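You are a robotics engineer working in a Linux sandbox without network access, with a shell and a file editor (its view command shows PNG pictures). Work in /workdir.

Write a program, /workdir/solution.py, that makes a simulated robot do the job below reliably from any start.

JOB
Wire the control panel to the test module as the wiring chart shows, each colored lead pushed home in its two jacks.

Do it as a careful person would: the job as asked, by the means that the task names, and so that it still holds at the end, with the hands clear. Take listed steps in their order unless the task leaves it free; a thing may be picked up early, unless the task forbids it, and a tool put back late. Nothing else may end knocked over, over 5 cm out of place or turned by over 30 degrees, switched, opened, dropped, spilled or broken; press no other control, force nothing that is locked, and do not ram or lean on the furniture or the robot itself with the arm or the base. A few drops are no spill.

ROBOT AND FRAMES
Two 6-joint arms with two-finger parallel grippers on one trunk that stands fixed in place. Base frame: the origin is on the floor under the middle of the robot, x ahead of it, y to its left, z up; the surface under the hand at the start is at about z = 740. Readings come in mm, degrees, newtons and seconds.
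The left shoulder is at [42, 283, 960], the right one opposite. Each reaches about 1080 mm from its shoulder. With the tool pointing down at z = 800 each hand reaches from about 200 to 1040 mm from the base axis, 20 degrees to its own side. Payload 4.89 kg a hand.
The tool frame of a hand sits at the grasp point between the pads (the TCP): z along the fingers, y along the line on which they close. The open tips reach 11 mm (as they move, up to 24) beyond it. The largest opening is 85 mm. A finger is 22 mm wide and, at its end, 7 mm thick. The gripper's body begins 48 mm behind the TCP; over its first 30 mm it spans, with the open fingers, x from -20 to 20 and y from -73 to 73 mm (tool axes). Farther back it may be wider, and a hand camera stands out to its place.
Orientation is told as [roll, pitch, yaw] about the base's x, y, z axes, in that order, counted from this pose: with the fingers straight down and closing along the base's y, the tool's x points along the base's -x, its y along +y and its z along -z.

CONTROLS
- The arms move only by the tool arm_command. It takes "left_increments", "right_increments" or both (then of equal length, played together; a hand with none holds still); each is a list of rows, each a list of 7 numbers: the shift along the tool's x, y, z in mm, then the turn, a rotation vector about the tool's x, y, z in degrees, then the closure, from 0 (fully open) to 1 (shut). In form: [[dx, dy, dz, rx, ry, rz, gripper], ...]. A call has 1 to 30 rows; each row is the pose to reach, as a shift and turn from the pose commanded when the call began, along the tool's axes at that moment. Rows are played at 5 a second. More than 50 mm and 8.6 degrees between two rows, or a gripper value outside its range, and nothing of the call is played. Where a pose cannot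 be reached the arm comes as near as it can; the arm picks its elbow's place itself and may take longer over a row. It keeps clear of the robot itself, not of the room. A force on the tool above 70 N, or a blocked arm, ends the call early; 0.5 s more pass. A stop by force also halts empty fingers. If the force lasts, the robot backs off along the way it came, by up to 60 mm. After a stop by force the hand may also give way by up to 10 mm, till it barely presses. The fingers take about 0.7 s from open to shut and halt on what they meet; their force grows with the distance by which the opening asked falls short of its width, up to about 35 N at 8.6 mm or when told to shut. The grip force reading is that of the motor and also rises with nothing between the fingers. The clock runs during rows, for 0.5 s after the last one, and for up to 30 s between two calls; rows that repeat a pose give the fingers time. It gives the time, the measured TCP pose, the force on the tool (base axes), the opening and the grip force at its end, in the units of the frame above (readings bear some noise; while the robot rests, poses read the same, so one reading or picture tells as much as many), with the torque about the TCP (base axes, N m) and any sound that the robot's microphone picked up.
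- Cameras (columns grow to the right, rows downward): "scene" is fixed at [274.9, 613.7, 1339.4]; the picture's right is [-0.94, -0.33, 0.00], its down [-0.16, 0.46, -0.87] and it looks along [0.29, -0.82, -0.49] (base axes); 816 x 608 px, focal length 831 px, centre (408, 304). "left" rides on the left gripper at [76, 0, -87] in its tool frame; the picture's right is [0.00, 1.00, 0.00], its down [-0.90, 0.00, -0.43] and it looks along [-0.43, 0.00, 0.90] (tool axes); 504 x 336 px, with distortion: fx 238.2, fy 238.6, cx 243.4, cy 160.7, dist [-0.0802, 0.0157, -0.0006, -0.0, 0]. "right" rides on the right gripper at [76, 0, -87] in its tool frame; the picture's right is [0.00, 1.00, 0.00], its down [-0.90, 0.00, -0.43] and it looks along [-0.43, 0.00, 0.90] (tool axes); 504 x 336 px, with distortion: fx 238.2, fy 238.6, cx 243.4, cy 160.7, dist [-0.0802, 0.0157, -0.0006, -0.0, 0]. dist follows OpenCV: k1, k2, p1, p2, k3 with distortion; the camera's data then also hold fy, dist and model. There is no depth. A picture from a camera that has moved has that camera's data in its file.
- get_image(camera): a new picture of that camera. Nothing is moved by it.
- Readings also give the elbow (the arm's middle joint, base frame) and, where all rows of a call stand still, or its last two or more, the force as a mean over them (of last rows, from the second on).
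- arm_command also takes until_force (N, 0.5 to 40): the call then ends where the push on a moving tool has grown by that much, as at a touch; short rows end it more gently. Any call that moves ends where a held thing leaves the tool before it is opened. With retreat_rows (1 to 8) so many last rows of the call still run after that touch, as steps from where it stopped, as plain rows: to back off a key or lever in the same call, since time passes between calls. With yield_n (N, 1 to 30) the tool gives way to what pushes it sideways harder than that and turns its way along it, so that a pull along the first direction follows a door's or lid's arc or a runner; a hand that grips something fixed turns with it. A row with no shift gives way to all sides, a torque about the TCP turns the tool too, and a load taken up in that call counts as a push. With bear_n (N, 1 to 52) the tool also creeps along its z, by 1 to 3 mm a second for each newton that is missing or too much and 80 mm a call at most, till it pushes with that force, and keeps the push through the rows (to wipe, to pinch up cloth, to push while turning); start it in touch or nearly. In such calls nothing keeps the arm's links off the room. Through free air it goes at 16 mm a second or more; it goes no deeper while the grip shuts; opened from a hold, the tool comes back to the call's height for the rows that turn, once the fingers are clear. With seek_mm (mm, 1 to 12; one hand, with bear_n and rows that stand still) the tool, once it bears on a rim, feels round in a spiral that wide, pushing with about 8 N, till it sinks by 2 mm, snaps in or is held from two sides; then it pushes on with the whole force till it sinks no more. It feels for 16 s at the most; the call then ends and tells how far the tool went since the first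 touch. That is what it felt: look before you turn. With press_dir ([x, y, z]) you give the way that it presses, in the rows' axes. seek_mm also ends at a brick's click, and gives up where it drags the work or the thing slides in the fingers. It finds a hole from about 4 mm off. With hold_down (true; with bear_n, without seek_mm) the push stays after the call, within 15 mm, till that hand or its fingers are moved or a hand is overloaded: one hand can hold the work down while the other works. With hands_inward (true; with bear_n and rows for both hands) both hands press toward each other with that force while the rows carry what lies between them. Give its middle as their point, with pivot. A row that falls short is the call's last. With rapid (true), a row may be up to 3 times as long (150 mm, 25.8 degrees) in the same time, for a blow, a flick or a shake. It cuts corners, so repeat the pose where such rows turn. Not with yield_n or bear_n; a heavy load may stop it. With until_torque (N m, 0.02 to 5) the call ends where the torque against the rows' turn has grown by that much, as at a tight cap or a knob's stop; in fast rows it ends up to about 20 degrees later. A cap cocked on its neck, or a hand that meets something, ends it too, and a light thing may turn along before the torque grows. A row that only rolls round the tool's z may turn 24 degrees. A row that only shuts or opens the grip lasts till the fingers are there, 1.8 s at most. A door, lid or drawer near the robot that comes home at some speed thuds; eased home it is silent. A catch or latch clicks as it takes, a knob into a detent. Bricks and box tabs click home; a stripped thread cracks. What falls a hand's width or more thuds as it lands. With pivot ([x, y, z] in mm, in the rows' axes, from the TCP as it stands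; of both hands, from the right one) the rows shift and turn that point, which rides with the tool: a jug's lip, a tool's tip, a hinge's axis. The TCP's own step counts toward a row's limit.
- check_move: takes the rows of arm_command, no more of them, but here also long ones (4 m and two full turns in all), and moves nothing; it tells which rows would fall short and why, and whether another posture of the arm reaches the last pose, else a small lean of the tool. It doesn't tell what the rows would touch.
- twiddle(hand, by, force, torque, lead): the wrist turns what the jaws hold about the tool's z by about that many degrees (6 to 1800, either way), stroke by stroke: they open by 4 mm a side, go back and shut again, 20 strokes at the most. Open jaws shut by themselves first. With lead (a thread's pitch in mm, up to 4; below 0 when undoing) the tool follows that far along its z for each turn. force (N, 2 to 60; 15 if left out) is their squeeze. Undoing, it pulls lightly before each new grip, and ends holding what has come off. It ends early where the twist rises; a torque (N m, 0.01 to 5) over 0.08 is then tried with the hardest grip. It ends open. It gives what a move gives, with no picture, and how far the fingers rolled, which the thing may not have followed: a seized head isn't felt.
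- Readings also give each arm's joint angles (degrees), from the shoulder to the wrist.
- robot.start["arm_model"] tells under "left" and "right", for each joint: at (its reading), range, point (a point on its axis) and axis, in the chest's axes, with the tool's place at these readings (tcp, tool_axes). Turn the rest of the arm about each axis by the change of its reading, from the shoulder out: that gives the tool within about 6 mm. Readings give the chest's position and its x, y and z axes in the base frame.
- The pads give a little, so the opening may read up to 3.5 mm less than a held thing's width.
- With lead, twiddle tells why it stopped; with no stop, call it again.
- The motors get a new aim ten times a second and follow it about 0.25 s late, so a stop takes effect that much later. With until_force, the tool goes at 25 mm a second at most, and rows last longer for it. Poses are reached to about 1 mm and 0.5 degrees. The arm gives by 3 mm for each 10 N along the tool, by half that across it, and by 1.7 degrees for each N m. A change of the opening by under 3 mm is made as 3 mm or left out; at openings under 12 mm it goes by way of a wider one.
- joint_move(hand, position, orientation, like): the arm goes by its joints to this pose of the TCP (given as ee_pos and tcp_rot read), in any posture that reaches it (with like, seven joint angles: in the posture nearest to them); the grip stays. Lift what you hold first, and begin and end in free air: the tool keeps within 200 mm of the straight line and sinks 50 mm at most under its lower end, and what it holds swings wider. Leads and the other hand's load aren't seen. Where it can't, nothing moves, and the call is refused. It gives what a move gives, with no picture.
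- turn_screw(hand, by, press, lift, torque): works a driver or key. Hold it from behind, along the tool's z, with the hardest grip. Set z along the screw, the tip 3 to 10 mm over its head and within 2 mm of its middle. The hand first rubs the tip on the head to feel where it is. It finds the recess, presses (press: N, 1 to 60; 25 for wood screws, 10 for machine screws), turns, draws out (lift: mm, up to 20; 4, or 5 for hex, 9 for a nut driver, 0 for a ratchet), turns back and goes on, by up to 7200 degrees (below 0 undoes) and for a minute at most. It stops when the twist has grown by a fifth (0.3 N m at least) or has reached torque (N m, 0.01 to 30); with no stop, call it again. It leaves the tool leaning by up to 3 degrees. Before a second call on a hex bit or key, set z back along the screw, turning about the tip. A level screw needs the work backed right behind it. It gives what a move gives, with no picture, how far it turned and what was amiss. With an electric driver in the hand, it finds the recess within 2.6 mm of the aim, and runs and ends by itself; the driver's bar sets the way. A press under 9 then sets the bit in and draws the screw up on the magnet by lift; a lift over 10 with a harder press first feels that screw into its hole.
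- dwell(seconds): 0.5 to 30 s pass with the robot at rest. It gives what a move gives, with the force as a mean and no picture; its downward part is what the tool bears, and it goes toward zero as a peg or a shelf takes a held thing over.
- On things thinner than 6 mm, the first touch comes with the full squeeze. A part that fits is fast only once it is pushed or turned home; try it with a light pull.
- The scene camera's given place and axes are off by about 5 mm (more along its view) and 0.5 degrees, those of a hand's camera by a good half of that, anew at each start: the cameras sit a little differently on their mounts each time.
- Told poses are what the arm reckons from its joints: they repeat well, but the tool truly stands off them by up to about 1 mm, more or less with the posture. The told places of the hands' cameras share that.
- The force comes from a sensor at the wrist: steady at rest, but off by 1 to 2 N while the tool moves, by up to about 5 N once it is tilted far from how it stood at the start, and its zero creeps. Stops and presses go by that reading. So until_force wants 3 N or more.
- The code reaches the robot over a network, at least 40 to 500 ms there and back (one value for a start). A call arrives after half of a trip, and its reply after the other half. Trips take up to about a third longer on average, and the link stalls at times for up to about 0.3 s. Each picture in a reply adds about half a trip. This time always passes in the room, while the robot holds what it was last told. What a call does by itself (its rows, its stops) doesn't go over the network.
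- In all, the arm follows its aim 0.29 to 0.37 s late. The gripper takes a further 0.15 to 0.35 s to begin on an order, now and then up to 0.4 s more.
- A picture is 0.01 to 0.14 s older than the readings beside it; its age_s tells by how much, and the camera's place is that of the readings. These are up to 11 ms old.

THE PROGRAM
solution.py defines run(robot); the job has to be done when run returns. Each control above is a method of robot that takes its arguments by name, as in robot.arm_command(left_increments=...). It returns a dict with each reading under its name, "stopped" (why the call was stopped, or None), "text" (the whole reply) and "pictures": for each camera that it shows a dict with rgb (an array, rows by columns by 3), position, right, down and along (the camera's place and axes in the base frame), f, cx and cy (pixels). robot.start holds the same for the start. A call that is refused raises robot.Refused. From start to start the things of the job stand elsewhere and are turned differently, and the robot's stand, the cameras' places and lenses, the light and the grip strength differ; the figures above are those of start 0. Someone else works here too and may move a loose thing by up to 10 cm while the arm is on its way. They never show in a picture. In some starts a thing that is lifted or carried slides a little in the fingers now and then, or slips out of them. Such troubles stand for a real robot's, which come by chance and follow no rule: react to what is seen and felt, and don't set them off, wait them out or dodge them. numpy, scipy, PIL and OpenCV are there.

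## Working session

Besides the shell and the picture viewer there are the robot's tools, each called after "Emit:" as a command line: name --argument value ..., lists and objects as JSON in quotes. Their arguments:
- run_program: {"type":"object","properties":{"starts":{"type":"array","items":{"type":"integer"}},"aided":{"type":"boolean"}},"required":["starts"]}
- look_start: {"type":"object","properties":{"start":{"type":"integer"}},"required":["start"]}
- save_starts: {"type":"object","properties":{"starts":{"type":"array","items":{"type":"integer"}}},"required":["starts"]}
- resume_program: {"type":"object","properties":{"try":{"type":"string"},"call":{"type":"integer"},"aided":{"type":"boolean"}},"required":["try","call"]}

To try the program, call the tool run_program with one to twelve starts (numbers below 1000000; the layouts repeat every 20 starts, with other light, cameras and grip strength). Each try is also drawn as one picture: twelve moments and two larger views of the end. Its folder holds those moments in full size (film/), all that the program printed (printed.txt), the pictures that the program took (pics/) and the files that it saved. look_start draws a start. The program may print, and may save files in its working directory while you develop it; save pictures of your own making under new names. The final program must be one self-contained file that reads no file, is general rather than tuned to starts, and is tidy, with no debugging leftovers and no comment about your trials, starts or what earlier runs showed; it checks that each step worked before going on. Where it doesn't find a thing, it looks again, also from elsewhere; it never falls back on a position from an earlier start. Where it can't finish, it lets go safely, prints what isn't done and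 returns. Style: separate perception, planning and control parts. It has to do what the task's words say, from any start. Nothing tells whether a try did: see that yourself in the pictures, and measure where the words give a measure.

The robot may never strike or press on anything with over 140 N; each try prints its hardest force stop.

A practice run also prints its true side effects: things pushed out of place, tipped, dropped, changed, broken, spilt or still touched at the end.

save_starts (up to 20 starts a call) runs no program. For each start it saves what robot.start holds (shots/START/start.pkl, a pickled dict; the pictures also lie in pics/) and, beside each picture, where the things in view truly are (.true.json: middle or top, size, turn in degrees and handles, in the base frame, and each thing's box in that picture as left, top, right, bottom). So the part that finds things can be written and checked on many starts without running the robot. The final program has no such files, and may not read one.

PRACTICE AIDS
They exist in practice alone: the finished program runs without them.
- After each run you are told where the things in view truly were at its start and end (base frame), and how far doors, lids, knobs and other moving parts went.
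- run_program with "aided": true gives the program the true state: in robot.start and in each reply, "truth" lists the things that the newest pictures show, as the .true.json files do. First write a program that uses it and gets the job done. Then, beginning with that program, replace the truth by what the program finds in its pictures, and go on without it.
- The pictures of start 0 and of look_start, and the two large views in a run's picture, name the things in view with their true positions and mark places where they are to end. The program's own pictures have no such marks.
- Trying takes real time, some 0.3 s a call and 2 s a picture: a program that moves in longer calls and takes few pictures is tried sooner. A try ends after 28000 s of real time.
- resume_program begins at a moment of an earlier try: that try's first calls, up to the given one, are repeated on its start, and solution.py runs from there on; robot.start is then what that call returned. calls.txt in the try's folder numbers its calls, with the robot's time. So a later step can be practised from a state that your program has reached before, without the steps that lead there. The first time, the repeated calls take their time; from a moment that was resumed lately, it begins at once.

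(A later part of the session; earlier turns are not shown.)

```bash
cd /workdir && sed -n 1,520p solution.py
```

```text
"""Wire the control panel to the test module as the wiring chart shows.

The right hand does the work and carries the only camera that is used.  Lengths are in mm,
angles in degrees, forces in N; places are in the base frame unless said otherwise.
"""
import functools
import itertools
from dataclasses import dataclass

import cv2
import numpy as np
from scipy import ndimage
from scipy.optimize import least_squares
from scipy.sparse import csr_matrix
from scipy.sparse.csgraph import dijkstra
from scipy.spatial.transform import Rotation

# ----------------------------------------------------------------------------------------------
# Dimensions of the things and of the hand
# ----------------------------------------------------------------------------------------------
UP = np.array([0.0, 0.0, 1.0])
NOMINAL_TABLE = 740.0
JACK_HEIGHT = 40.0                  # a jack's axis over the table
RING_RADIUS = 7.0                   # the light ring round a jack
LABEL_RISE = 19.5                   # a label's middle over its jack
BOX_HEIGHT = 70.0                   # the front edge of panel and module
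BOX_OVERHANG = 42.0                 # how far a box reaches beyond its outermost jack
FREE_SIDES = 90.0                   # how far to each side of the boxes the table is free of tall things
FREE_DEPTH = 215.0                  # how far before the boxes a plug lies safely on the table
CORD_LENGTH = 355.0
CORD_RADIUS = 2.0
BODY_HALF = np.array([13.0, 6.5, 6.5])
TAIL_LENGTH = 11.0                  # the cone between a plug's body and its cord
PIN_LENGTH = {"red": 9.0, "yellow": 9.0, "green": 13.5, "blue": 13.5}
COLOURS = tuple(PIN_LENGTH)

TIP_REACH = 24.0                    # fingertips beyond the TCP at small openings
FINGER_HALF_WIDTH = 11.0
FINGER_THICKNESS = 8.0
FULL_OPENING = 85.0
ARM_REACH = 912.0                   # from the arm's first axis, with the hand pointing down near the table
ARM_GIVE = 0.28                     # mm for each newton on the tool
TOOL_DOWN = np.diag([-1.0, 1.0, -1.0])


def unit(v):
    return np.asarray(v, float) / np.linalg.norm(v)


def turn(yaw=0.0, pitch=0.0, roll=0.0):
    return Rotation.from_euler("xyz", [roll, pitch, yaw], degrees=True).as_matrix()


def heading(v):
    return float(np.degrees(np.arctan2(v[1], v[0])))


def wrap(angle):
    return (angle + 180.0) % 360.0 - 180.0


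@dataclass
class Pose:
    """A place and axes (the columns of R)."""
    p: np.ndarray
    R: np.ndarray

    def to_world(self, points):
        return np.asarray(points, float) @ self.R.T + self.p

    def to_local(self, points):
        return (np.asarray(points, float) - self.p) @ self.R

    def __mul__(self, other):
        return Pose(self.to_world(other.p), self.R @ other.R)

    def inverse(self):
        return Pose(-self.p @ self.R, self.R.T)

    def shifted(self, shift):
        return Pose(self.p + shift, self.R)

    def at_height(self, z):
        return Pose(np.array([self.p[0], self.p[1], z]), self.R)

    def nudged(self, change):
        """This pose after a shift and a turn (six numbers) in its own axes."""
        return self * Pose(np.asarray(change[:3], float),
                           Rotation.from_rotvec(change[3:6], degrees=True).as_matrix())


def level(pose):
    """The same place and heading, without pitch and roll."""
    return Pose(pose.p, turn(heading(pose.R[:, 0])))


def tool_pose(place, yaw=0.0, pitch=0.0):
    return Pose(np.asarray(place, float), turn(yaw, pitch) @ TOOL_DOWN)


# ----------------------------------------------------------------------------------------------
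# Perception: pictures
# ----------------------------------------------------------------------------------------------
class View:
    """A picture with its camera; mount_error is the true camera's pose in the told one's axes."""

    def __init__(self, picture, mount_error=np.zeros(6)):
        self.rgb = np.asarray(picture["rgb"], np.float32)
        self.grey = self.rgb.mean(axis=2)
        u, _, vt = np.linalg.svd(np.array([picture[k] for k in ("right", "down", "along")], float).T)
        self.told = Pose(np.array(picture["position"], float), u @ vt)
        self.camera = self.told.nudged(mount_error)
        self.focal = np.array([picture["f"], picture.get("fy", picture["f"])], float)
        self.centre = np.array([picture["cx"], picture["cy"]], float)
        self.distortion = np.array(picture.get("dist", np.zeros(5)), float)

    def project(self, points, camera=None):
        q = (camera or self.camera).to_local(points)
        depth = np.maximum(q[..., 2], 1.0)
        x, y = np.clip(q[..., 0] / depth, -2, 2), np.clip(q[..., 1] / depth, -2, 2)
        k1, k2, p1, p2, k3 = self.distortion
        r = x * x + y * y
        gain = 1 + r * (k1 + r * (k2 + r * k3))
        bent = np.stack([x * gain + 2 * p1 * x * y + p2 * (r + 2 * x * x),
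                         y * gain + 2 * p2 * x * y + p1 * (r + 2 * y * y)], axis=-1)
        return bent * self.focal + self.centre

    def rays(self, pixels):
        matrix = np.array([[self.focal[0], 0, self.centre[0]], [0, self.focal[1], self.centre[1]], [0, 0, 1]])
        flat = cv2.undistortPoints(np.asarray(pixels, float).reshape(-1, 1, 2), matrix, self.distortion)
        return np.c_[flat.reshape(-1, 2), np.ones(len(flat))] @ self.camera.R.T

    def shows(self, points, margin=0):
        pixels = self.project(points)
        size = np.array(self.grey.shape[::-1])
        return np.all((pixels >= margin) & (pixels <= size - 1 - margin), axis=-1)

    def sample(self, image, points):
        """The values of an image of this view at a 2-D array of points in space; 0 outside it."""
        pixels = self.project(points).astype(np.float32)
        return cv2.remap(image, pixels[..., 0], pixels[..., 1], cv2.INTER_LINEAR)


def plane_grid(origin, across, down, half_width, half_height, step):
    """Points of a rectangle in space, laid out as the rows and columns of a picture."""
    columns = np.arange(-round(half_width / step), round(half_width / step) + 1) * step
    rows = np.arange(-round(half_height / step), round(half_height / step) + 1) * step
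    return np.asarray(origin, float) + columns[None, :, None] * across + rows[:, None, None] * down


# Each lead's colour as (log R/G, log B/G), counted from the colour of the table.
LEAD_CHROMA = {"red": (1.0, -0.2), "yellow": (0.32, -1.15), "green": (-0.52, -0.58), "blue": (-0.26, 0.42)}


def table_colour(view, front):
    """The table's colour just before the boxes; it sets the white balance for the leads' colours."""
    patch = plane_grid(front.to_world([-70, 0, -JACK_HEIGHT]), front.R[:, 1], front.R[:, 0], 190, 55, 3.0)
    return np.median(view.sample(view.rgb, patch)[view.shows(patch)], axis=0)


def chroma_of(view, table):
    logs = np.log(cv2.GaussianBlur(view.rgb, (0, 0), 0.7) / table + 0.03)
    return np.dstack([logs[..., 0] - logs[..., 1], logs[..., 2] - logs[..., 1]])


def colour_maps(view, table):
    """For each lead colour, a picture from 0 to 1 of how much each pixel is of that colour."""
    chroma = chroma_of(view, table)
    length = np.linalg.norm(chroma, axis=2) + 1e-6
    maps = {}
    for colour, typical in LEAD_CHROMA.items():
        along = chroma @ unit(typical)
        strength = np.clip((along / np.linalg.norm(typical) - 0.25) / 0.4, 0, 1)
        off_hue = np.degrees(np.arccos(np.clip(along / length, -1, 1)))
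        maps[colour] = (strength * np.clip((38 - off_hue) / 12, 0, 1)).astype(np.float32)
    return maps


# ----------------------------------------------------------------------------------------------
# Perception: the jacks
# ----------------------------------------------------------------------------------------------
def ring_template(step, blur):
    grid = plane_grid(np.zeros(2), np.array([1, 0]), np.array([0, 1]), 11.0, 11.0, step)
    radius = np.linalg.norm(grid, axis=-1)
    ring = np.clip((RING_RADIUS - radius) / step + 0.5, 0, 1) * np.clip((radius - 2.6) / step + 0.5, 0, 1)
    return cv2.GaussianBlur(ring.astype(np.float32), (0, 0), blur / step)


def spot_rings(view):
    """Light rings on upright faces at the jacks' height, as (place, likeness)."""
    template = ring_template(1.0, 1.8)
    margin = len(template) // 2
    depths, across = np.arange(480.0, 860.0, 1.5), np.array([0.0, 1.0, 0.0])
    likeness = []
    for x in depths:
        strip = plane_grid([x, 0, NOMINAL_TABLE + JACK_HEIGHT], across, -UP, 500 + margin, margin, 1.0)
        likeness.append(cv2.matchTemplate(view.sample(view.grey, strip), template, cv2.TM_CCOEFF_NORMED)[0])
    likeness = np.array(likeness)
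    peaks = np.argwhere((likeness == ndimage.maximum_filter(likeness, (11, 17))) & (likeness > 0.65))
    rings = [(np.array([depths[i], j - 500.0, NOMINAL_TABLE + JACK_HEIGHT]), likeness[i, j]) for i, j in peaks]
    return sorted((r for r in rings if view.shows(r[0], 8)), key=lambda r: -r[1])[:40]


def find_jack_rows(view):
    """The two rows of four evenly spaced jacks, from left to right, or None."""
    rings = spot_rings(view)
    places = np.array([r[0] for r in rings])
    rows = []
    for first, last in itertools.permutations(range(len(rings)), 2):
        pitch = (places[last] - places[first]) / 3
        if not (35 < -pitch[1] < 60 and abs(pitch[0]) < 15):
            continue
        gaps = np.linalg.norm(places[None] - (places[first] + np.arange(4)[:, None] * pitch)[:, None], axis=2)
        if gaps.min(axis=1).max() < 4:
            members = gaps.argmin(axis=1)
            rows.append((sum(rings[k][1] for k in members), members))
    pairs = [(a[0] + b[0], np.r_[a[1], b[1]]) for a, b in itertools.permutations(rows, 2)
             if places[a[1][3], 1] > places[b[1][0], 1] + 30]
    return places[max(pairs, key=lambda pair: pair[0])[1]].reshape(2, 4, 3) if pairs else None


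def face_axes(row):
    """Axes of the face that holds a row of jacks: x into the jacks, y to the left, z up."""
    leftward = np.linalg.svd(row - row.mean(axis=0))[2][0]
    return turn(heading(leftward * np.sign(leftward[1])) - 90.0)


def locate_ring(view, jack, reach):
    """The pixel of the ring's middle within reach of a jack's expected pose, or None."""
    step = 0.25
    template = ring_template(step, 0.8)
    grid = plane_grid(jack.p, -jack.R[:, 1], -UP, 11 + reach, 11 + reach, step)
    if not view.shows(jack.p, 20):
        return None
    likeness = cv2.matchTemplate(view.sample(view.grey, grid), template, cv2.TM_CCOEFF_NORMED)
    i, j = np.unravel_index(likeness.argmax(), likeness.shape)
    if likeness[i, j] < 0.85 or not (0 < i < len(likeness) - 1 and 0 < j < len(likeness) - 1):
        return None

    def vertex(a, b, c):
        return 0.5 * (a - c) / (a - 2 * b + c) * step

    margin = len(template) // 2
    middle = grid[i + margin, j + margin]
    return view.project(middle - vertex(*likeness[i - 1:i + 2, j]) * UP
                        - vertex(*likeness[i, j - 1:j + 2]) * jack.R[:, 1])


def jack_poses(rows):
    return [Pose(place, face_axes(row)) for row in rows for place in row]


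def calibrate(pictures, rows):
    """Fit the jacks and the camera's mount error to the rings in several pictures.

    Returns (jack poses, mount error), or None if a jack was seen too seldom or the views disagree.
    """
    guess = np.r_[np.zeros(6), rows.ravel()]
    for reach in (16.0, 5.0):
        views = [View(picture, guess[:6]) for picture in pictures]
        sightings = [(view, k, pixel) for view in views
                     for k, jack in enumerate(jack_poses(guess[6:].reshape(2, 4, 3)))
                     if (pixel := locate_ring(view, jack, reach)) is not None]
        if np.bincount([k for _, k, _ in sightings], minlength=8).min() < 2:
            return None

        def misfit(x):
            cameras = {view: view.told.nudged(x[:6]) for view in views}
            places = x[6:].reshape(8, 3)
            errors = [view.project(places[k], cameras[view]) - pixel for view, k, pixel in sightings]
            return np.r_[np.ravel(errors) / 0.3, x[:3] / 2.5, x[3:6] / 0.3]

        fit = least_squares(misfit, guess, loss="soft_l1")
        guess = fit.x
    if np.median(np.abs(fit.fun)) > 3:
        return None
    return jack_poses(guess[6:].reshape(2, 4, 3)), guess[:6]


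# ----------------------------------------------------------------------------------------------
# Perception: the wiring chart
# ----------------------------------------------------------------------------------------------
def jack_label(views, jack):
    """The lettering over a jack, dark on light and cropped to its ink, from the most frontal view."""
    middle = jack.p + LABEL_RISE * UP
    view = max((v for v in views if v.shows(middle, 30)), key=lambda v: unit(middle - v.camera.p) @ jack.R[:, 0])
    patch = view.sample(view.grey, plane_grid(middle, -jack.R[:, 1], -UP, 23.0, 7.5, 0.25))
    smooth = cv2.GaussianBlur(patch, (0, 0), 1.5)
    ink = smooth > 0.5 * (np.percentile(smooth, 20) + np.percentile(smooth, 99))
    rows, columns = np.flatnonzero(ink.sum(axis=1) > 3), np.flatnonzero(ink.sum(axis=0) > 1)
    return -patch[rows[0]:rows[-1] + 1, columns[0]:columns[-1] + 1]


def find_bar(mask, paper):
    """The left and right end of the longest thin straight stripe with paper on both sides, or None."""
    blobs, count = ndimage.label(mask)
    bars = []
    for k in 1 + np.flatnonzero(np.bincount(blobs.ravel(), minlength=count + 1)[1:] > 300):
        points = np.argwhere(blobs == k)[:, ::-1].astype(float)
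        middle = points.mean(axis=0)
        along, across = np.linalg.svd(points - middle, full_matrices=False)[2]
        reach = (points - middle) @ along
        flanks = [ndimage.map_coordinates(paper, (points + side * across).T[::-1], order=0).mean() for side in (-11, 11)]
        if np.ptp(reach) > 90 and ((points - middle) @ across).std() < 5 and min(flanks) > 0.5:
            ends = sorted([middle + reach.min() * along, middle + reach.max() * along], key=lambda end: end[0])
            bars.append((np.ptp(reach), ends))
    return max(bars, key=lambda bar: bar[0])[1] if bars else None


def lettering_likeness(label, box):
    """How well a label matches, at any likely size, the lettering within a patch of the chart."""
    best = -1.0
    for height, stretch in itertools.product(range(24, 50, 2), (0.9, 0.95, 1.0, 1.05, 1.1)):
        width = round(label.shape[1] * height / label.shape[0] * stretch)
        sized = cv2.resize(label, (width, height), interpolation=cv2.INTER_AREA)
        sized = cv2.copyMakeBorder(sized, 3, 3, 5, 5, cv2.BORDER_CONSTANT, value=float(np.percentile(label, 90)))
        if sized.shape[0] <= box.shape[0] and sized.shape[1] <= box.shape[1]:
            best = max(best, cv2.matchTemplate(box, sized, cv2.TM_CCOEFF_NORMED).max())
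    return best


def read_chart(view, table, front, labels):
    """Match the words at the ends of the chart's coloured bars with the labels over the jacks.

    Returns {colour: (left jack, right jack)}, or None unless the reading is clear.
    """
    lean = np.radians(25.0)
    across, down = -front.R[:, 1], front.R @ [-np.sin(lean), 0.0, -np.cos(lean)]
    sheet = plane_grid(front.to_world([225, 0, 110]), across, down, 300, 150, 1.0)
    maps = colour_maps(view, table)
    grey = view.sample(view.grey, sheet)
    paper = (grey > 0.65 * np.percentile(grey, 75)) & (view.sample(sum(maps.values()), sheet) < 0.3)
    boxes = []
    for colour in COLOURS:
        ends = find_bar(view.sample(maps[colour], sheet) > 0.3, paper.astype(float))
        if ends is None:
            return None
        for (column, row), outward in zip(ends, (-1, 1)):
            middle = sheet[0, 0] + (column + 58 * outward) * across + row * down
            boxes.append(view.sample(view.grey, plane_grid(middle, across, down, 64, 18, 0.5)))
    likeness = np.array([[lettering_likeness(label, box) for label in labels] for box in boxes])

    readings = []
    for rows in ((0, 4), (4, 0)):
        jacks, margin = np.zeros(8, int), np.inf
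        for end, first in enumerate(rows):
            block = likeness[end::2, first:first + 4]
            ranked = sorted(itertools.permutations(range(4)), key=lambda order: -block[range(4), order].sum())
            jacks[end::2] = first + np.array(ranked[0])
            margin = min(margin, block[range(4), ranked[0]].sum() - block[range(4), ranked[1]].sum())
        readings.append((likeness[range(8), jacks].min(), margin, jacks))
    weakest, margin, jacks = max(readings, key=lambda reading: reading[0])
    if weakest < 0.6 or margin < 0.1:
        return None
    return {colour: tuple(sorted(jacks[2 * k:2 * k + 2].tolist())) for k, colour in enumerate(COLOURS)}


# ----------------------------------------------------------------------------------------------
# Perception: the plugs.  A plug's pose sits in the middle of its body, with x toward the pin.
# ----------------------------------------------------------------------------------------------
BODY_POINTS = np.array([np.multiply(corner, BODY_HALF - 1.8 * (np.arange(3) != full))
                        for corner in itertools.product((-1, 1), repeat=3) for full in range(3)])
TAIL_POINTS = np.array([(x, radius * np.cos(a), radius * np.sin(a))
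                        for x, radius in ((-BODY_HALF[0], 4.0), (-BODY_HALF[0] - TAIL_LENGTH, 2.4))
                        for a in np.arange(12) * np.pi / 6])
DISC = cv2.getStructuringElement(cv2.MORPH_ELLIPSE, (5, 5))


@dataclass
class Bench:
    """What stays in place: the jacks from left to right, and the table's colour."""
    jacks: list
    tint: np.ndarray = None

    def __post_init__(self):
        places = np.array([jack.p for jack in self.jacks])
        self.front = Pose(places.mean(axis=0), face_axes(places))
        self.table = self.front.p[2] - JACK_HEIGHT
        self.half_width = np.abs(self.front.to_local(places)[:, 1]).max() + BOX_OVERHANG

    def seat(self, jack, gap=0.0):
        """The pose of a plug in a jack, with a gap between its body and the face."""
        return self.jacks[jack].nudged([-BODY_HALF[0] - gap, 0, 0, 0, 0, 0])


class LeadView:
    """A view with its maps of the leads' colours; the boxes have colours too and are blanked out."""

    def __init__(self, view, bench):
        self.view = view
        rays = view.rays(np.mgrid[:view.grey.shape[1], :view.grey.shape[0]].T.reshape(-1, 2)) @ bench.front.R
        eye = bench.front.to_local(view.camera.p)
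        boxes = np.zeros(len(rays), bool)
        for height in (-JACK_HEIGHT, BOX_HEIGHT - JACK_HEIGHT):
            hits = eye + rays * ((height - eye[2]) / np.minimum(rays[:, 2:], -1e-3))
            boxes |= (hits[:, 0] > -1) & (np.abs(hits[:, 1]) < bench.half_width)
        self.boxes = boxes.reshape(view.grey.shape).astype(np.float32)
        self.maps = {colour: seen * (1 - self.boxes) for colour, seen in colour_maps(view, bench.tint).items()}
        dark = cv2.GaussianBlur(view.grey, (0, 0), 1.0) < 0.3 * bench.tint.mean()
        self.bare = ((np.linalg.norm(chroma_of(view, bench.tint), axis=2) < 0.2) & ~dark).astype(np.float32)
        dark[:int(view.centre[1]) + 15] = False
        fingers = ndimage.binary_opening(dark & (sum(self.maps.values()) < 0.5), iterations=2)
        self.fingers = ndimage.binary_dilation(fingers, iterations=2).astype(np.float32)

    def cover(self, colour):
        """Where a thing of this colour can't be made out: under other leads and before the boxes."""
        return np.max([self.maps[c] for c in COLOURS if c != colour] + [self.boxes], axis=0)


def plug_outline(view, pose, pixels):
    """How far (in pixels) each pixel lies inside the outline of a plug's body and tail."""
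    depths = []
    for points in (BODY_POINTS, TAIL_POINTS):
        shown = view.project(pose.to_world(points))
        hull = shown[cv2.convexHull(shown.astype(np.float32), returnPoints=False).ravel()]
        edges = np.roll(hull, -1, axis=0) - hull
        inward = np.c_[-edges[:, 1], edges[:, 0]] / (np.linalg.norm(edges, axis=1)[:, None] + 1e-9)
        depths.append((pixels @ inward.T - (hull * inward).sum(axis=1)).min(axis=1))
    return np.maximum(*depths)


def pixels_round(view, pose, margin):
    """The pixels in a box round a plug's outline."""
    shown = view.project(pose.to_world(np.r_[BODY_POINTS, TAIL_POINTS]))
    size = np.array(view.grey.shape[::-1])
    low = np.clip(shown.min(axis=0) - margin, 0, size).astype(int)
    high = np.clip(shown.max(axis=0) + margin + 1, 0, size).astype(int)
    return np.mgrid[low[0]:high[0], low[1]:high[1]].reshape(2, -1).T


@dataclass
class PlugFit:
    pose: Pose
    filled: float       # share of the outline, where not hidden, that has the plug's colour
    misfit: float       # area on which outline and colour disagree, as a share of the outline's
    hidden: float       # share of the outline that is hidden
    tail: float         # share of the tail that has the plug's colour or is hidden
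    runs_on: float      # share of the stretch beyond the body that has the plug's colour, as a mere cord would

    @property
    def sound(self):
        return self.filled > 0.68 and self.misfit < 0.42 and self.tail > 0.5

    @property
    def doubt(self):
        return self.misfit + 0.15 * self.hidden + 0.3 * (1 - self.tail) + 0.3 * self.runs_on


def fit_plug(looks, colour, prior, spread, start=None):
    """Fit a plug's outline to its colour in some views; spread is how well the prior is known."""
    others = [ndimage.maximum_filter(look.cover(colour), footprint=DISC) for look in looks]
    change = np.zeros(7)
    if start is not None:
        offset = prior.inverse() * start
        change[:6] = np.r_[offset.p, Rotation.from_matrix(offset.R).as_rotvec(degrees=True)]

    def gather(margin):
        pose, samples = prior.nudged(change), []
        for look, other in zip(looks, others):
            pixels = pixels_round(look.view, pose, margin)
            neck, end = look.view.project(pose.to_world([[-BODY_HALF[0], 0, 0], [-BODY_HALF[0] - TAIL_LENGTH, 0, 0]]))
            keep = (plug_outline(look.view, pose, pixels) > -margin) & ((pixels - end) @ (neck - end) > 0)
            index = tuple(pixels[keep].T[::-1])
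            samples.append((look.view, pixels[keep], look.maps[colour][index], 1 - other[index]))
        return samples

    def drawn(x, view, pixels, softness):
        return 0.5 + 0.5 * np.tanh((plug_outline(view, prior.nudged(x), pixels) + x[6]) / softness)

    def misfit(x, samples, softness):
        errors = [(drawn(x, view, pixels, softness) - seen) * weight for view, pixels, seen, weight in samples]
        return np.concatenate(errors + [x / np.r_[spread, 0.5] * 0.7])

    for margin, softness in ((9, 3.0), (5, 1.5), (4, 1.1)):
        samples = gather(margin)
        change = least_squares(misfit, change, args=(samples, softness), x_scale=[1, 1, 1, 4, 4, 4, 0.5],
                               diff_step=None, xtol=1e-3, ftol=1e-4, max_nfev=20).x
    pose = prior.nudged(change)
    sums = []
    for view, pixels, seen, weight in gather(4):
        model = drawn(change, view, pixels, 1.1)
        sums.append([model.sum(), weight @ model, weight @ (model * seen), weight @ np.abs(model - seen)])
    outlines, areas, fills, errors = np.array(sums).T
    filled = min(fills.sum() / (areas.sum() + 5), ((fills + 20) / (areas + 20)).min())
    tail = pose.to_world([[(-BODY_HALF[0] - k, 0, 0) for k in np.linspace(4, TAIL_LENGTH + 3, 8)]])
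    covered = np.mean([look.view.sample(np.maximum(look.maps[colour], other), tail) for look, other in zip(looks, others)])
    ahead = pose.to_world([[(BODY_HALF[0] + k, y, 0) for y in range(-9, 10)] for k in range(7, 22, 2)])
    runs_on = np.mean([look.view.sample(look.maps[colour], ahead).max(axis=1) > 0.3 for look in looks])
    return PlugFit(pose, filled, errors.sum() / (areas.sum() + 5), 1 - areas.sum() / (outlines.sum() + 1), covered, runs_on)


def plug_template(yaw):
    """Weights that answer to a plug seen from above: its body and tail against what borders them."""
    grid = plane_grid(np.zeros(3), np.array([0, 1.0, 0]), np.array([1.0, 0, 0]), 34, 34, 1.0) @ turn(yaw)
    x, y = grid[..., 0], np.abs(grid[..., 1])
    inside = ((np.abs(x) < 12) & (y < 5.5)) | ((x < 0) & (x > -30) & (y < 2))
    near = ((np.abs(x) < 16) & (y < 9.5)) | ((x < 0) & (y < 5))
    border = (x < 27) & (x > -28) & (y < 14) & ~near
    return (inside / inside.sum() - 0.8 * border / border.sum()).astype(np.float32)


PLUG_TEMPLATES = {yaw: plug_template(yaw) for yaw in range(-180, 180, 12)}


def spot_plugs(look, colour, middle, half_width, half_depth):
    """Likely poses, best first, of plugs that lie in a level rectangle."""
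    points = plane_grid(middle, np.array([0, 1.0, 0]), np.array([1.0, 0, 0]), half_width, half_depth, 1.0)
    own = look.view.sample(look.maps[colour], points)
    evidence = np.maximum(own, 0.5 * look.view.sample(look.cover(colour) - look.boxes, points))
    scores = np.array([cv2.filter2D(evidence, -1, t, borderType=cv2.BORDER_CONSTANT) for t in PLUG_TEMPLATES.values()])
    in_the_open = cv2.blur(look.view.sample(look.bare, points), (61, 61)) > 0.2
    best = scores.max(axis=0) * (cv2.blur(own, (11, 11)) > 0.25) * in_the_open
    peaks = sorted(np.argwhere((best == ndimage.maximum_filter(best, 19)) & (best > 0.42)), key=lambda ij: -best[tuple(ij)])
    yaws = list(PLUG_TEMPLATES)
    return [Pose(points[i, j], turn(yaws[scores[:, i, j].argmax()])) for i, j in peaks[:7]]


LYING_SPREAD = np.array([10.0, 10.0, 2.0, 6.0, 4.0, 20.0])
CLOSE_SPREAD = np.array([10.0, 10.0, 4.0, 6.0, 8.0, 20.0])
HELD_SPREAD = np.array([4.0, 0.7, 0.1, 1.0, 10.0, 2.0])
```

```bash
cd /workdir && sed -n 520,990p solution.py
```

```text
HELD_SPREAD = np.array([4.0, 0.7, 0.1, 1.0, 10.0, 2.0])
SEATED_SPREAD = np.array([6.0, 1.0, 0.1, 1.0, 1.0, 3.0])


def has_cord(look, plug):
    """Whether a thin coloured line, with bare table on both sides, leads away from a plug's tail."""
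    radii, along = np.arange(30.0, 100.0, 3.0)[:, None], np.arange(-110.0, 111.0)
    angles = np.clip(along / radii, -2.0, 2.0)
    arcs = level(plug).to_world(np.dstack([-radii * np.cos(angles), radii * np.sin(angles), 0 * angles]))
    bare = ndimage.maximum_filter1d(look.view.sample(look.bare, arcs), 15) > 0.5
    lines = (look.view.sample(sum(look.maps.values()), arcs) > 0.25) & np.roll(bare, 10, 1) & np.roll(bare, -10, 1)
    hits = (lines & (np.abs(angles) < 1.5)).any(axis=1)
    return hits.sum() >= max(4, 0.35 * (hits | look.view.shows(arcs[:, len(along) // 2])).sum())


def is_loose(look, bench, plug, seated):
    """Whether a plug lies on the free part of the table, and isn't just a seated one in the line of sight."""
    x, y, z = bench.front.to_local(plug.p)
    eye = look.view.camera.p
    off_sight = [np.linalg.norm(np.cross(bench.seat(jack, 6).p - eye, unit(plug.p - eye))) for jack in seated]
    return ((x < -6 or abs(y) > bench.half_width) and abs(y) < bench.half_width + FREE_SIDES and z < -12
            and min(off_sight, default=np.inf) > 20)


def find_plugs(look, bench, colour, seated):
    """Fits of the loose plugs of a colour; seated are the jacks that hold such a plug."""
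    middle = bench.front.to_world([-190, 0, BODY_HALF[2] - JACK_HEIGHT])
    found = []
    for guess in spot_plugs(look, colour, middle, bench.half_width + FREE_SIDES + 30, 220):
        both_ways = [guess.nudged([0, 0, 0, 0, 0, yaw]) for yaw in (0, 180) if is_loose(look, bench, guess, seated)]
        fits = [fit_plug([look], colour, prior, LYING_SPREAD) for prior in both_ways if has_cord(look, prior)]
        fits = [fit for fit in fits if fit.sound and is_loose(look, bench, fit.pose, seated)]
        found += sorted(fits, key=lambda fit: fit.doubt)[:1]
    return found


def same_plug(first, second):
    x, y, _ = first.to_local(second.p)
    return abs(x) < 22 and abs(y) < 10


def refind_plug(looks, bench, colour, guess, seated):
    """The pose of the loose plug near a guess, fitted to all the views, or None."""
    guess = level(guess).at_height(bench.table + BODY_HALF[2])
    for prior in [guess] + spot_plugs(looks[-1], colour, guess.p, 50, 50):
        fit = fit_plug(looks, colour, prior, CLOSE_SPREAD)
        if fit.sound and any(has_cord(look, fit.pose) and is_loose(look, bench, fit.pose, seated) for look in looks):
            return fit.pose
    return None


def seat_gap(look, bench, colour, jack):
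    """How far a plug stands out of its jack, seen from above: infinite if it isn't there, None if it is hidden."""
    fit = fit_plug([look], colour, bench.seat(jack), SEATED_SPREAD)
    gap = -bench.seat(jack).to_local(fit.pose.p)[0]
    if fit.hidden > 0.6 and abs(gap) < 3:
        return None
    if fit.filled < 0.6 or gap < -3:
        return np.inf
    if fit.misfit > 0.15:           # more of that colour lies below, so only the front edge tells
        gaps = np.arange(0, 16, 0.25)
        points = bench.jacks[jack].to_world([[(-x, y, 3) for x in gaps] for y in range(-4, 5)])
        bare = np.cumprod(look.view.sample(look.maps[colour], points).mean(axis=0) < 0.4)
        return min(gap, 0.25 * bare.sum())
    return gap


def free_spot(look, bench, colour, near):
    """The place near a point, away from other leads, that is best for laying a plug down."""
    x, y, _ = bench.front.to_local(near)
    points = plane_grid(bench.front.to_world([-130, y, 15 - JACK_HEIGHT]), bench.front.R[:, 1], bench.front.R[:, 0], 100, 110, 2.0)
    in_the_way = look.cover(colour) + 3 * cv2.erode(look.maps[colour], DISC)
    clutter = cv2.blur(look.view.sample(in_the_way, points), (25, 35), anchor=(12, 24))
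    local = bench.front.to_local(points)
    cost = 10 * clutter + np.hypot(local[..., 0] - x, local[..., 1] - y) / 100
    cost[(local[..., 0] > -70) | (local[..., 0] < -190) | (np.abs(local[..., 1]) > bench.half_width)] = np.inf
    return points.reshape(-1, 3)[cost.argmin()]


def map_cords(looks, bench, colour, plug):
    """Points along the middle of the cords, and of other plugs, that several views show round a plug.

    Returns the points and their colours.
    """
    flat = plane_grid(level(plug).to_world([-10, 0, 0]), level(plug).R[:, 1], level(plug).R[:, 0], 33, 75, 1.5)
    heights = bench.table + np.arange(CORD_RADIUS, 44, 1.5)
    points = np.concatenate([np.dstack([flat[..., :2], np.full(flat.shape[:2], z)]) for z in heights])
    shape = (len(heights),) + flat.shape[:2]
    masks = []
    for look in looks:
        own = np.zeros(look.view.grey.shape, np.float32)
        pixels = pixels_round(look.view, plug, 3)
        own[tuple(pixels.T[::-1])] = plug_outline(look.view, plug, pixels) > -2.5
        masks.append(own)
    found = []
    for lead in COLOURS:
        seen, hidden = [], []
        for look, own in zip(looks, masks):
            shown = cv2.GaussianBlur(look.maps[lead] * (1 - own * (lead == colour)), (0, 0), 1.0)
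            cover = np.max([look.cover(lead), look.fingers, own * (lead == colour)], axis=0)
            seen.append(look.view.sample(shown, points).reshape(shape))
            hidden.append(1 - look.view.sample(1 - cover, points).reshape(shape))
        seen, hidden = np.array(seen), np.array(hidden)
        agreed = ((seen + hidden).min(axis=0) > 0.4) & ((seen > 0.4).sum(axis=0) >= 2)
        score = agreed * np.maximum(seen, 0.5 * hidden).sum(axis=0)
        weights = np.clip(score - score.max(axis=0) + 0.15, 0, None) * agreed
        best = score.max(axis=0)
        taken = (best > 0) & (best > ndimage.maximum_filter(best, 5) - 0.3)
        middle = np.tensordot(heights, weights, 1)[taken] / weights.sum(axis=0)[taken]
        found.append(np.c_[flat[taken][:, :2], middle])
    return np.concatenate(found), np.repeat(COLOURS, [len(part) for part in found])


# ----------------------------------------------------------------------------------------------
# Perception: how the leads lie on each other
# ----------------------------------------------------------------------------------------------
@dataclass
class Leg:
    """The stretch of cord behind a plug, as points on the table, with something about each of them."""
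    points: np.ndarray
    run: np.ndarray         # the length of cord up to the point
    course: np.ndarray      # the direction of the cord, away from the plug
    hidden: np.ndarray      # whether another lead lies on it
    crowding: np.ndarray    # how much else lies where the fingers would come down to pinch it


def longest_line(costs, start, limit):
    """The cells of a grid along the longest of the cheapest ways from a start that cost less than a limit."""
    cells = np.arange(costs.size).reshape(costs.shape)
    pairs = ((cells[:-1], cells[1:], 1.0), (cells[:, :-1], cells[:, 1:], 1.0),
             (cells[:-1, :-1], cells[1:, 1:], 1.41), (cells[:-1, 1:], cells[1:, :-1], 1.41))
    a, b, length = np.hstack([[a.ravel(), b.ravel(), np.full(a.size, length)] for a, b, length in pairs])
    a, b = a.astype(int), b.astype(int)
    graph = csr_matrix((length * (costs.flat[a] + costs.flat[b]) / 2, (a, b)), shape=(costs.size,) * 2)
    total, before = dijkstra(graph, directed=False, indices=start, limit=limit, return_predecessors=True)
    steps = {start: 0}
    for cell in np.argsort(total)[1:np.isfinite(total).sum()]:
        steps[cell] = steps[before[cell]] + 1
    line = [max(steps, key=lambda cell: steps[cell] - 10 * costs.flat[cell])]
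    while line[-1] != start:
        line.append(before[line[-1]])
    return np.array(line[::-1])


def trace_legs(near, far, bench, plugs):
    """Follow the cords of some plugs, given as {jack: (colour, pose)}, in a view near the boxes and one farther back."""
    grid = plane_grid(bench.front.to_world([-200, 0, 4 - JACK_HEIGHT]), bench.front.R[:, 1], bench.front.R[:, 0],
                      bench.half_width + FREE_SIDES, 200, 1.5)

    def seen(colour, at):
        is_near = (bench.front.to_local(at)[..., 0] > -200) & near.view.shows(at)
        return np.where(is_near, near.view.sample(near.maps[colour], at), far.view.sample(far.maps[colour], at))

    maps = {colour: seen(colour, grid) for colour in COLOURS}
    any_colour, cells = np.max(list(maps.values()), axis=0), grid.reshape(-1, 3)
    pixels = near.view.project(cells)
    footprint = np.array([(x, y, 0) for x in range(-16, 17, 2) for y in range(-24, 25, 2)])
    beside = np.abs(footprint[:, 1]) > 7
    legs = {}
    for jack, (colour, plug) in plugs.items():
        tail = near.view.project(plug.to_world([-BODY_HALF[0] - TAIL_LENGTH / 2, 0, 0]))
        start = np.linalg.norm(pixels - tail, axis=1).argmin()
        x, y, _ = ((grid - cells[start]) @ level(plug).R).transpose(2, 0, 1)
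        off_course = (np.hypot(x, y) < 32) & (np.abs(y) > 3 - 0.7 * x)
        line = longest_line(1 / (0.02 + (maps[colour] + 0.1 * any_colour) * ~off_course), start, 600)
        if len(line) < 10:
            continue
        points = ndimage.gaussian_filter1d(cells[line], 2, axis=0, mode="nearest")
        run = np.r_[0, np.cumsum(np.linalg.norm(np.diff(points, axis=0), axis=1))]
        course = ndimage.gaussian_filter1d(points, 5, axis=0, order=1, mode="nearest")
        prints = np.array([point + footprint @ turn(heading(way)).T for point, way in zip(points, course)])
        crowding = sum(seen(lead, prints) * (beside | (lead != colour)) for lead in COLOURS).mean(axis=1)
        hidden = (maps[colour] < 0.2 * any_colour).flat[line]
        legs[jack] = Leg(*(part[run < 0.57 * CORD_LENGTH] for part in (points, run, course, hidden, crowding)))
    return legs


def find_pins(legs, wiring):
    """For each plug, the plugs whose legs lie on top where its own leg first meets their lead."""
    pins = {jack: set() for jack in range(8)}
    for (jack, leg), ends in itertools.product(legs.items(), wiring.values()):
        crossings = []
        for end in set(ends) & set(legs) if jack not in ends else ():
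            apart = np.linalg.norm(leg.points[:, None] - legs[end].points, axis=2)
            under, over = leg.hidden & (apart.min(axis=1) < 4), (apart[:, legs[end].hidden] < 4).any(axis=1)
            crossings += [(k, legs[end].run[apart[k].argmin()], under[k], end) for k in np.flatnonzero(under | over)]
        if crossings and min(crossings)[2]:
            pins[jack].add(min(crossings)[3])
    return pins


# ----------------------------------------------------------------------------------------------
# Planning: which plug comes next
# ----------------------------------------------------------------------------------------------
@dataclass
class Task:
    colour: str
    plug: Pose
    jack: int


def assign_jacks(bench, colour, plugs, jacks):
    """Pair a lead's loose plugs with its free jacks (left one first) so that the cord makes no loop."""
    if len(plugs) == 2:
        ahead = plugs[0].R[:, 0] + plugs[1].R[:, 0]
        if np.cross(ahead, plugs[0].p - plugs[1].p)[2] < 0:
            plugs = plugs[::-1]
    elif plugs:
        jacks = sorted(jacks, key=lambda jack: np.linalg.norm(bench.jacks[jack].p - plugs[0].p))
    return [Task(colour, plug, jack) for plug, jack in zip(plugs, jacks)]


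def cord_course(first, second):
    """A likely course of a lead from the pin of one plug to that of the other, seen from above."""
    s = np.linspace(0, 1, 70)[:, None]
    a, b = (plug.to_world([-BODY_HALF[0] - TAIL_LENGTH, 0, 0])[:2] for plug in (first, second))
    for reach in range(20, 300, 8):
        course = ((1 - s) ** 3 * a + 3 * s * (1 - s) ** 2 * (a - reach * first.R[:2, 0])
                  + 3 * s ** 2 * (1 - s) * (b - reach * second.R[:2, 0]) + s ** 3 * b)
        if np.linalg.norm(np.diff(course, axis=0), axis=1).sum() > CORD_LENGTH:
            break
    return np.r_[[first.to_world([25, 0, 0])[:2]], course, [second.to_world([25, 0, 0])[:2]]]


def crosses(line, course):
    """How likely it is (0 to 1) that a line ends on the other side of a course that is only roughly known."""
    def side(ends, points):
        along, to = np.diff(ends, axis=0)[:, None], points - ends[:-1, None]
        return along[..., 0] * to[..., 1] > along[..., 1] * to[..., 0]

    courses = [course + shift for shift in ((0, 0), (15, 0), (-15, 0), (0, 12), (0, -12))]
    return np.mean([(np.diff(side(line, c)) & np.diff(side(c, line)).T).sum() % 2 for c in courses])


def next_task(bench, wiring, seated, tasks, pins, waiting):
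    """The first step of the order in which the fewest plugs get buried, hooked or dragged about.

    waiting gives each jack a rank; plugs of a higher rank wait for the others.
    """
    by_jack = {task.jack: task for task in tasks}

    @functools.cache
    def course(colour, ends_in):
        ends = [bench.seat(end) if end in ends_in else by_jack[end].plug
                for end in wiring[colour] if end in ends_in or end in by_jack]
        return cord_course(*ends) if len(ends) == 2 else None

    @functools.cache
    def burden(jack, own_in, colour, ends_in):
        """What one lead, with these of its ends in, adds to the trouble of moving a plug."""
        task, cord, own = by_jack[jack], course(colour, ends_in), course(by_jack[jack].colour, own_in)
        trouble = sum(2.0 * hand_collides(plug_points(bench.seat(end)), level(task.plug), -5, 26, bench.table + 1, 6)
                      for end in ends_in)
        if cord is None or own is None:
            return trouble
        own = own if jack == wiring[task.colour][0] else own[::-1]
        if colour == task.colour:
            cord = own[20:]
            if not ends_in:
                apart = bench.jacks[jack].p[:2] - own[-2]
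                spread = apart @ bench.front.R[:2, 1] * (1 if jack == wiring[colour][0] else -1)
                trouble += (np.linalg.norm(apart) / 350) ** 4 + np.clip((50 - spread) / 50, 0, 1.5)
        else:
            moved = ends_in - seated
            under = 1.0 if pins[jack] & set(wiring[colour]) - moved else crosses(own[1:43], cord) * bool(moved)
            across = crosses(np.array([task.plug.p[:2], bench.seat(jack, 20).p[:2]]), cord)
            trouble += under * (3.5 * across if len(ends_in) == 2 else 1.5 + 2 * across) + 0.2 * (len(ends_in) == 1)
        distance = np.linalg.norm(cord - task.plug.p[:2], axis=1).min()
        return trouble + np.exp(-(distance / 30) ** 2) * (1.0 if ends_in else 0.5)

    def cost(done, jack):
        ends_in = {colour: done & set(ends) for colour, ends in wiring.items()}
        now = sum(burden(jack, ends_in[by_jack[jack].colour], colour, ends_in[colour]) for colour in wiring)
        return now + least_cost(done | {jack})

    @functools.cache
    def least_cost(done):
        return min((cost(done, jack) for jack in by_jack if jack not in done), default=0.0)

    return min(tasks, key=lambda task: (waiting[task.jack], cost(frozenset(seated), task.jack)))


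# ----------------------------------------------------------------------------------------------
# Planning: how to take a plug.  The hand points down and the fingers close across the plug.
# ----------------------------------------------------------------------------------------------
@dataclass
class Grasp:
    landing: float      # where, along the plug, the fingers come down
    place: float        # where they close, having pushed the cords on the way aside
    opening: float
    tips: float         # the height of the fingertips in the base frame
    cost: float


def flip_for(bench, plug):
    """The hand's turn against a plug: half a turn for one that points away from the boxes."""
    return 180 * (plug.R[:, 0] @ bench.front.R[:, 0] < -0.45)


def plug_points(pose):
    """Points all over a plug, pin included."""
    tail = np.linspace(TAIL_POINTS[:12], TAIL_POINTS[12:], 3).reshape(-1, 3)
    pin = [[x, 0, 2] for x in np.linspace(BODY_HALF[0], BODY_HALF[0] + max(PIN_LENGTH.values()), 5)]
    return pose.to_world(np.r_[BODY_POINTS, BODY_POINTS * [0.6, 1, 1], BODY_POINTS * [0.2, 1, 1], tail, pin])


def fixed_points(bench, seated):
    """Points on the tops of the boxes and on the seated plugs."""
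    top = plane_grid(bench.front.to_world([32, 0, BOX_HEIGHT - JACK_HEIGHT]), bench.front.R[:, 1],
                     bench.front.R[:, 0], bench.half_width, 32, 8.0)
    return np.concatenate([top.reshape(-1, 3)] + [plug_points(bench.seat(jack)) for jack in seated])


def hand_collides(points, plug, place, opening, tips, margin):
    """Whether the hand, coming down at a place along a plug, would meet any of the points."""
    x, y, _ = plug.to_local(points).T
    rise = points[:, 2] - tips + margin
    half_length = np.interp(rise, [37, 38], [FINGER_HALF_WIDTH, 20])
    half_width = opening / 2 + np.interp(rise, [0, 37, 44, 45, 67], [FINGER_THICKNESS, 12, 12, 31, 39])
    return bool(np.any((rise > 0) & (np.abs(x - place) < half_length + margin) & (np.abs(y) < half_width + margin)))


def plan_grasp(bench, plug, cords, own, loose, fixed, reaches):
    """The way to take a plug that keeps clear of what is fixed and disturbs the cords least.

    cords are points on cords, and own marks those of the plug's colour; loose and fixed are points on
    loose plugs and on fixed things; reaches tells whether the arm gets to a place.
    """
    nose_up = plug.R[2, 0] > 0.07
    places = {-9: 0.0, -5: 6.0, -13: 3.0} if nose_up else {-5: 0.0, -1: 3.0, -9: 2.0, -13: 8.0}
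    plug = level(plug)
    floor = max(plug.p[2] - BODY_HALF[2] - 1.0, bench.table)
    x, y, _ = plug.to_local(cords).T
    y, height = np.abs(y), cords[:, 2] - floor
    outward = plug.R[:, 0] @ -bench.front.R[:, 0]
    stations = np.arange(-65, 44, 4)
    too_far = np.array([not reaches(plug.to_world([at, 0, 0])) for at in stations])
    options = []
    for opening, lift in itertools.product((26.0, 19.0), (1.5, 5.0)):
        tips = floor + lift
        own_cord = own & (x < -BODY_HALF[0]) & (y < opening / 2 - 1) & (height < 15)
        met = np.clip((height + CORD_RADIUS - lift) / 3, 0, 1) * ~own_cord
        met *= np.clip((opening / 2 + FINGER_THICKNESS + 1 + 0.1 * height - y) / 2, 0, 1)
        snags = met * (y < BODY_HALF[1]) * (height < 13) * (np.abs(x) > BODY_HALF[0])
        blocked = too_far | [hand_collides(fixed, plug, at, opening, tips, 2.0) for at in stations]

        def way_cost(start, end):
            """What it costs to go along the table: cords are nearly taut when pushed away from the boxes."""
            if blocked[(stations >= min(start, end)) & (stations <= max(start, end))].any():
                return np.inf
            way = np.sign(end - start)
            pushed = np.clip((end - x) * way + FINGER_HALF_WIDTH + 5, 0, None) * ((x - start) * way > 0)
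            return 0.1 * abs(end - start) + (met @ pushed) * (0.015 if way * outward > 0.3 else 0.005)

        for landing in stations:
            landed_on = 2 * met[np.abs(x - landing) < FINGER_HALF_WIDTH + 2.5].sum()
            base = (opening < 25) + 2 * (lift > 2) + landed_on
            base += sum(dislike * hand_collides(loose, plug, landing, opening, tips, margin)
                        for margin, dislike in ((0.5, 100), (2.0, 25), (4.0, 8)))
            dragged = 3 * snags[(x > min(landing, 0)) & (x < max(landing, 0))].sum()
            for place, dislike in places.items():
                sweep = 0 if place == landing else 6 + dragged
                options.append(Grasp(landing, place, opening, tips, base + dislike + sweep + way_cost(landing, place)))
    return min(options, key=lambda grasp: grasp.cost)


def is_hooked(bench, wiring, seated, task, legs, pins):
    """Whether the way to a plug's jack leads over a plugged-in cord that the plug's own cord passes under."""
    way = np.array([task.plug.p[:2], bench.seat(task.jack, 20).p[:2]])
    for ends in wiring.values():
        if pins[task.jack] & set(ends) and seated & set(ends) and set(ends) <= set(legs):
            first, second = (legs[end].points[legs[end].run < CORD_LENGTH / 2 - 5, :2] for end in ends)
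            lead_in = [[(bench.jacks[end].p if end in seated else legs[end].points[0])[:2]] for end in ends]
            if crosses(way, np.r_[lead_in[0], first, second[::-1], lead_in[1]]) > 0.5:
                return True
    return False


def trail(chain, step, count):
    """The shapes that a chain of points takes while its last one is pulled along, step by step."""
    chain, links = chain.copy(), np.linalg.norm(np.diff(chain, axis=0), axis=1)
    for _ in range(count):
        chain[-1] += step
        for k in reversed(range(len(links))):
            chain[k] = chain[k + 1] + links[k] * unit(chain[k] - chain[k + 1])
        yield chain.copy()


def plan_haul(bench, task, partner, legs, obstacles, fixed, reaches, most_crowding):
    """The poses between which to haul a cord so that its plug ends in the open, or None.

    partner is the jack of the lead's other plug; obstacles are points on the other leads and plugs;
    most_crowding limits what else may lie where the cord is pinched.
    """
    leg, plug = legs[task.jack], task.plug.at_height(legs[task.jack].points[0, 2]).p
    last_crossing = leg.run[leg.hidden & (leg.run < 150)].max(initial=-np.inf)

    def clutter(points, width):
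        return np.exp(-(np.linalg.norm(obstacles[:, None, :2] - points[:, :2], axis=2).min(initial=99.0) / width) ** 2)

    def on_table(point, depth):
        x, y, _ = bench.front.to_local(point)
        return x > -depth and abs(y) < bench.half_width + 30

    def fingers_fit(pose):
        return (on_table(pose.p, FREE_DEPTH + 65) and reaches(pose.p) and abs(heading(pose.R[:, 0])) < 110
                and not hand_collides(fixed, pose, 0, 26, bench.table, 10))

    def span(point):
        return np.linalg.norm(point - legs[partner].points[0]) if partner in legs else 0.0

    options = []
    for k in np.flatnonzero((leg.run > 28) & (leg.run < 180) & (leg.crowding < most_crowding))[::4]:
        pinches = [(slant, Pose(leg.points[k], turn(wrap(2 * (heading(leg.course[k]) + slant)) / 2))) for slant in (0, 30, -30)]
        slant, start = next((pinch for pinch in pinches if fingers_fit(pinch[1])), pinches[0])
        base = 800 * leg.crowding[k] + 0.08 * leg.run[k] + 30 * (leg.run[k] < last_crossing) + 0.3 * abs(slant)
        longest_span = max(CORD_LENGTH - leg.run[k] - 40, span(start.p))
        for bend in range(-75, 76, 25) if fingers_fit(start) else ():
            for chain in trail(np.r_[[plug], leg.points[k::-8][::-1]], 10 * turn(bend) @ unit(leg.course[k]), 17):
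                end = Pose(chain[-1], turn(wrap(heading(chain[-1] - chain[-2]) - heading(leg.course[k]))) @ start.R)
                if span(end.p) > longest_span or not fingers_fit(end):
                    break
                drawn, lying = np.linalg.norm(chain[0] - plug), Pose(chain[0], turn(heading(chain[0] - chain[1])))
                askew = abs(heading(bench.front.R.T @ lying.R[:, 0]))
                ends_badly = (50 * clutter(chain[:2], 35) + 20 * hand_collides(fixed, lying, -5, 26, bench.table, 15)
                              + 0.4 * max(last_crossing + 50 - drawn, 0) + 0.1 * max(askew - 40, 0))
                on_the_way = 15 * clutter(np.linspace(start.p, end.p, 8), 20) + 0.04 * drawn + 0.03 * abs(bend)
                if drawn > 25 and on_table(lying.p, FREE_DEPTH):
                    options.append((base + on_the_way + ends_badly, start, end))
    return min(options, key=lambda option: option[0])[1:] if options else None


def retreat_before_lift(plug, colour, cords, own, grasp):
    """How far to draw a gripped plug back, so that it doesn't lift a cord on its pin."""
    x, y, _ = level(plug).to_local(cords).T
    tip = BODY_HALF[0] + PIN_LENGTH[colour]
    ahead = (x > grasp.landing - 5 * ~own) & (np.abs(y) < 18) & ~(own & (x < 0) & (np.abs(y) < 12))
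    return float(np.clip(tip + 8 - x[ahead].min(initial=np.inf), 4, 60))


def worst_hindrance(bench, wiring, seated, task, cords, colours):
    """The jack whose plug, once pulled out, would most likely free a buried plug, or None."""
    def hindrance(jack):
        colour = next(colour for colour, jacks in wiring.items() if jack in jacks)
        near = np.linalg.norm(cords[colours == colour, :2] - task.plug.to_world([-10, 0, 0])[:2], axis=1) < 30
        distance = np.linalg.norm(bench.seat(jack).p - task.plug.p)
        return ((colour != task.colour) * near.sum() + (distance < 110)) / distance

    return max((jack for jack in seated if hindrance(jack) > 0), key=hindrance, default=None)


def rocking(offset, lever, swing):
    """Turns about a jammed plug's tip: they take out the offset of its rear from the jack's axis, then rock it."""
    straight = np.degrees([0, -offset[2] / lever, offset[1] / lever])
    angles = np.linspace(0, 2 * np.pi, 16)
    rock = swing * np.c_[0 * angles, np.sin(angles) * np.copysign(1, straight[1]), np.sin(2 * angles) / 3]
    return np.r_[np.zeros((3, 3)), np.linspace(0, straight, 6), straight + rock, [straight] * 3]


def plug_in_hand(bench, tool, plug, flip):
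    """A lying plug's pose in the frame of the tool that has closed on it, centring it and setting it straight."""
    pitch = -np.degrees(np.arcsin(plug.R[2, 0]))
    place = np.r_[plug.p[:2], max(plug.p[2] - 0.7, bench.table + BODY_HALF[2])] + level(plug).R[:, 0]
    return Pose(tool.to_local(place) * [1, 0, 1], TOOL_DOWN @ turn(flip, pitch if abs(pitch) > 3 else 0.0))


# ----------------------------------------------------------------------------------------------
# Control: the arm
# ----------------------------------------------------------------------------------------------
LIGHT_TOUCH = 4.0
```

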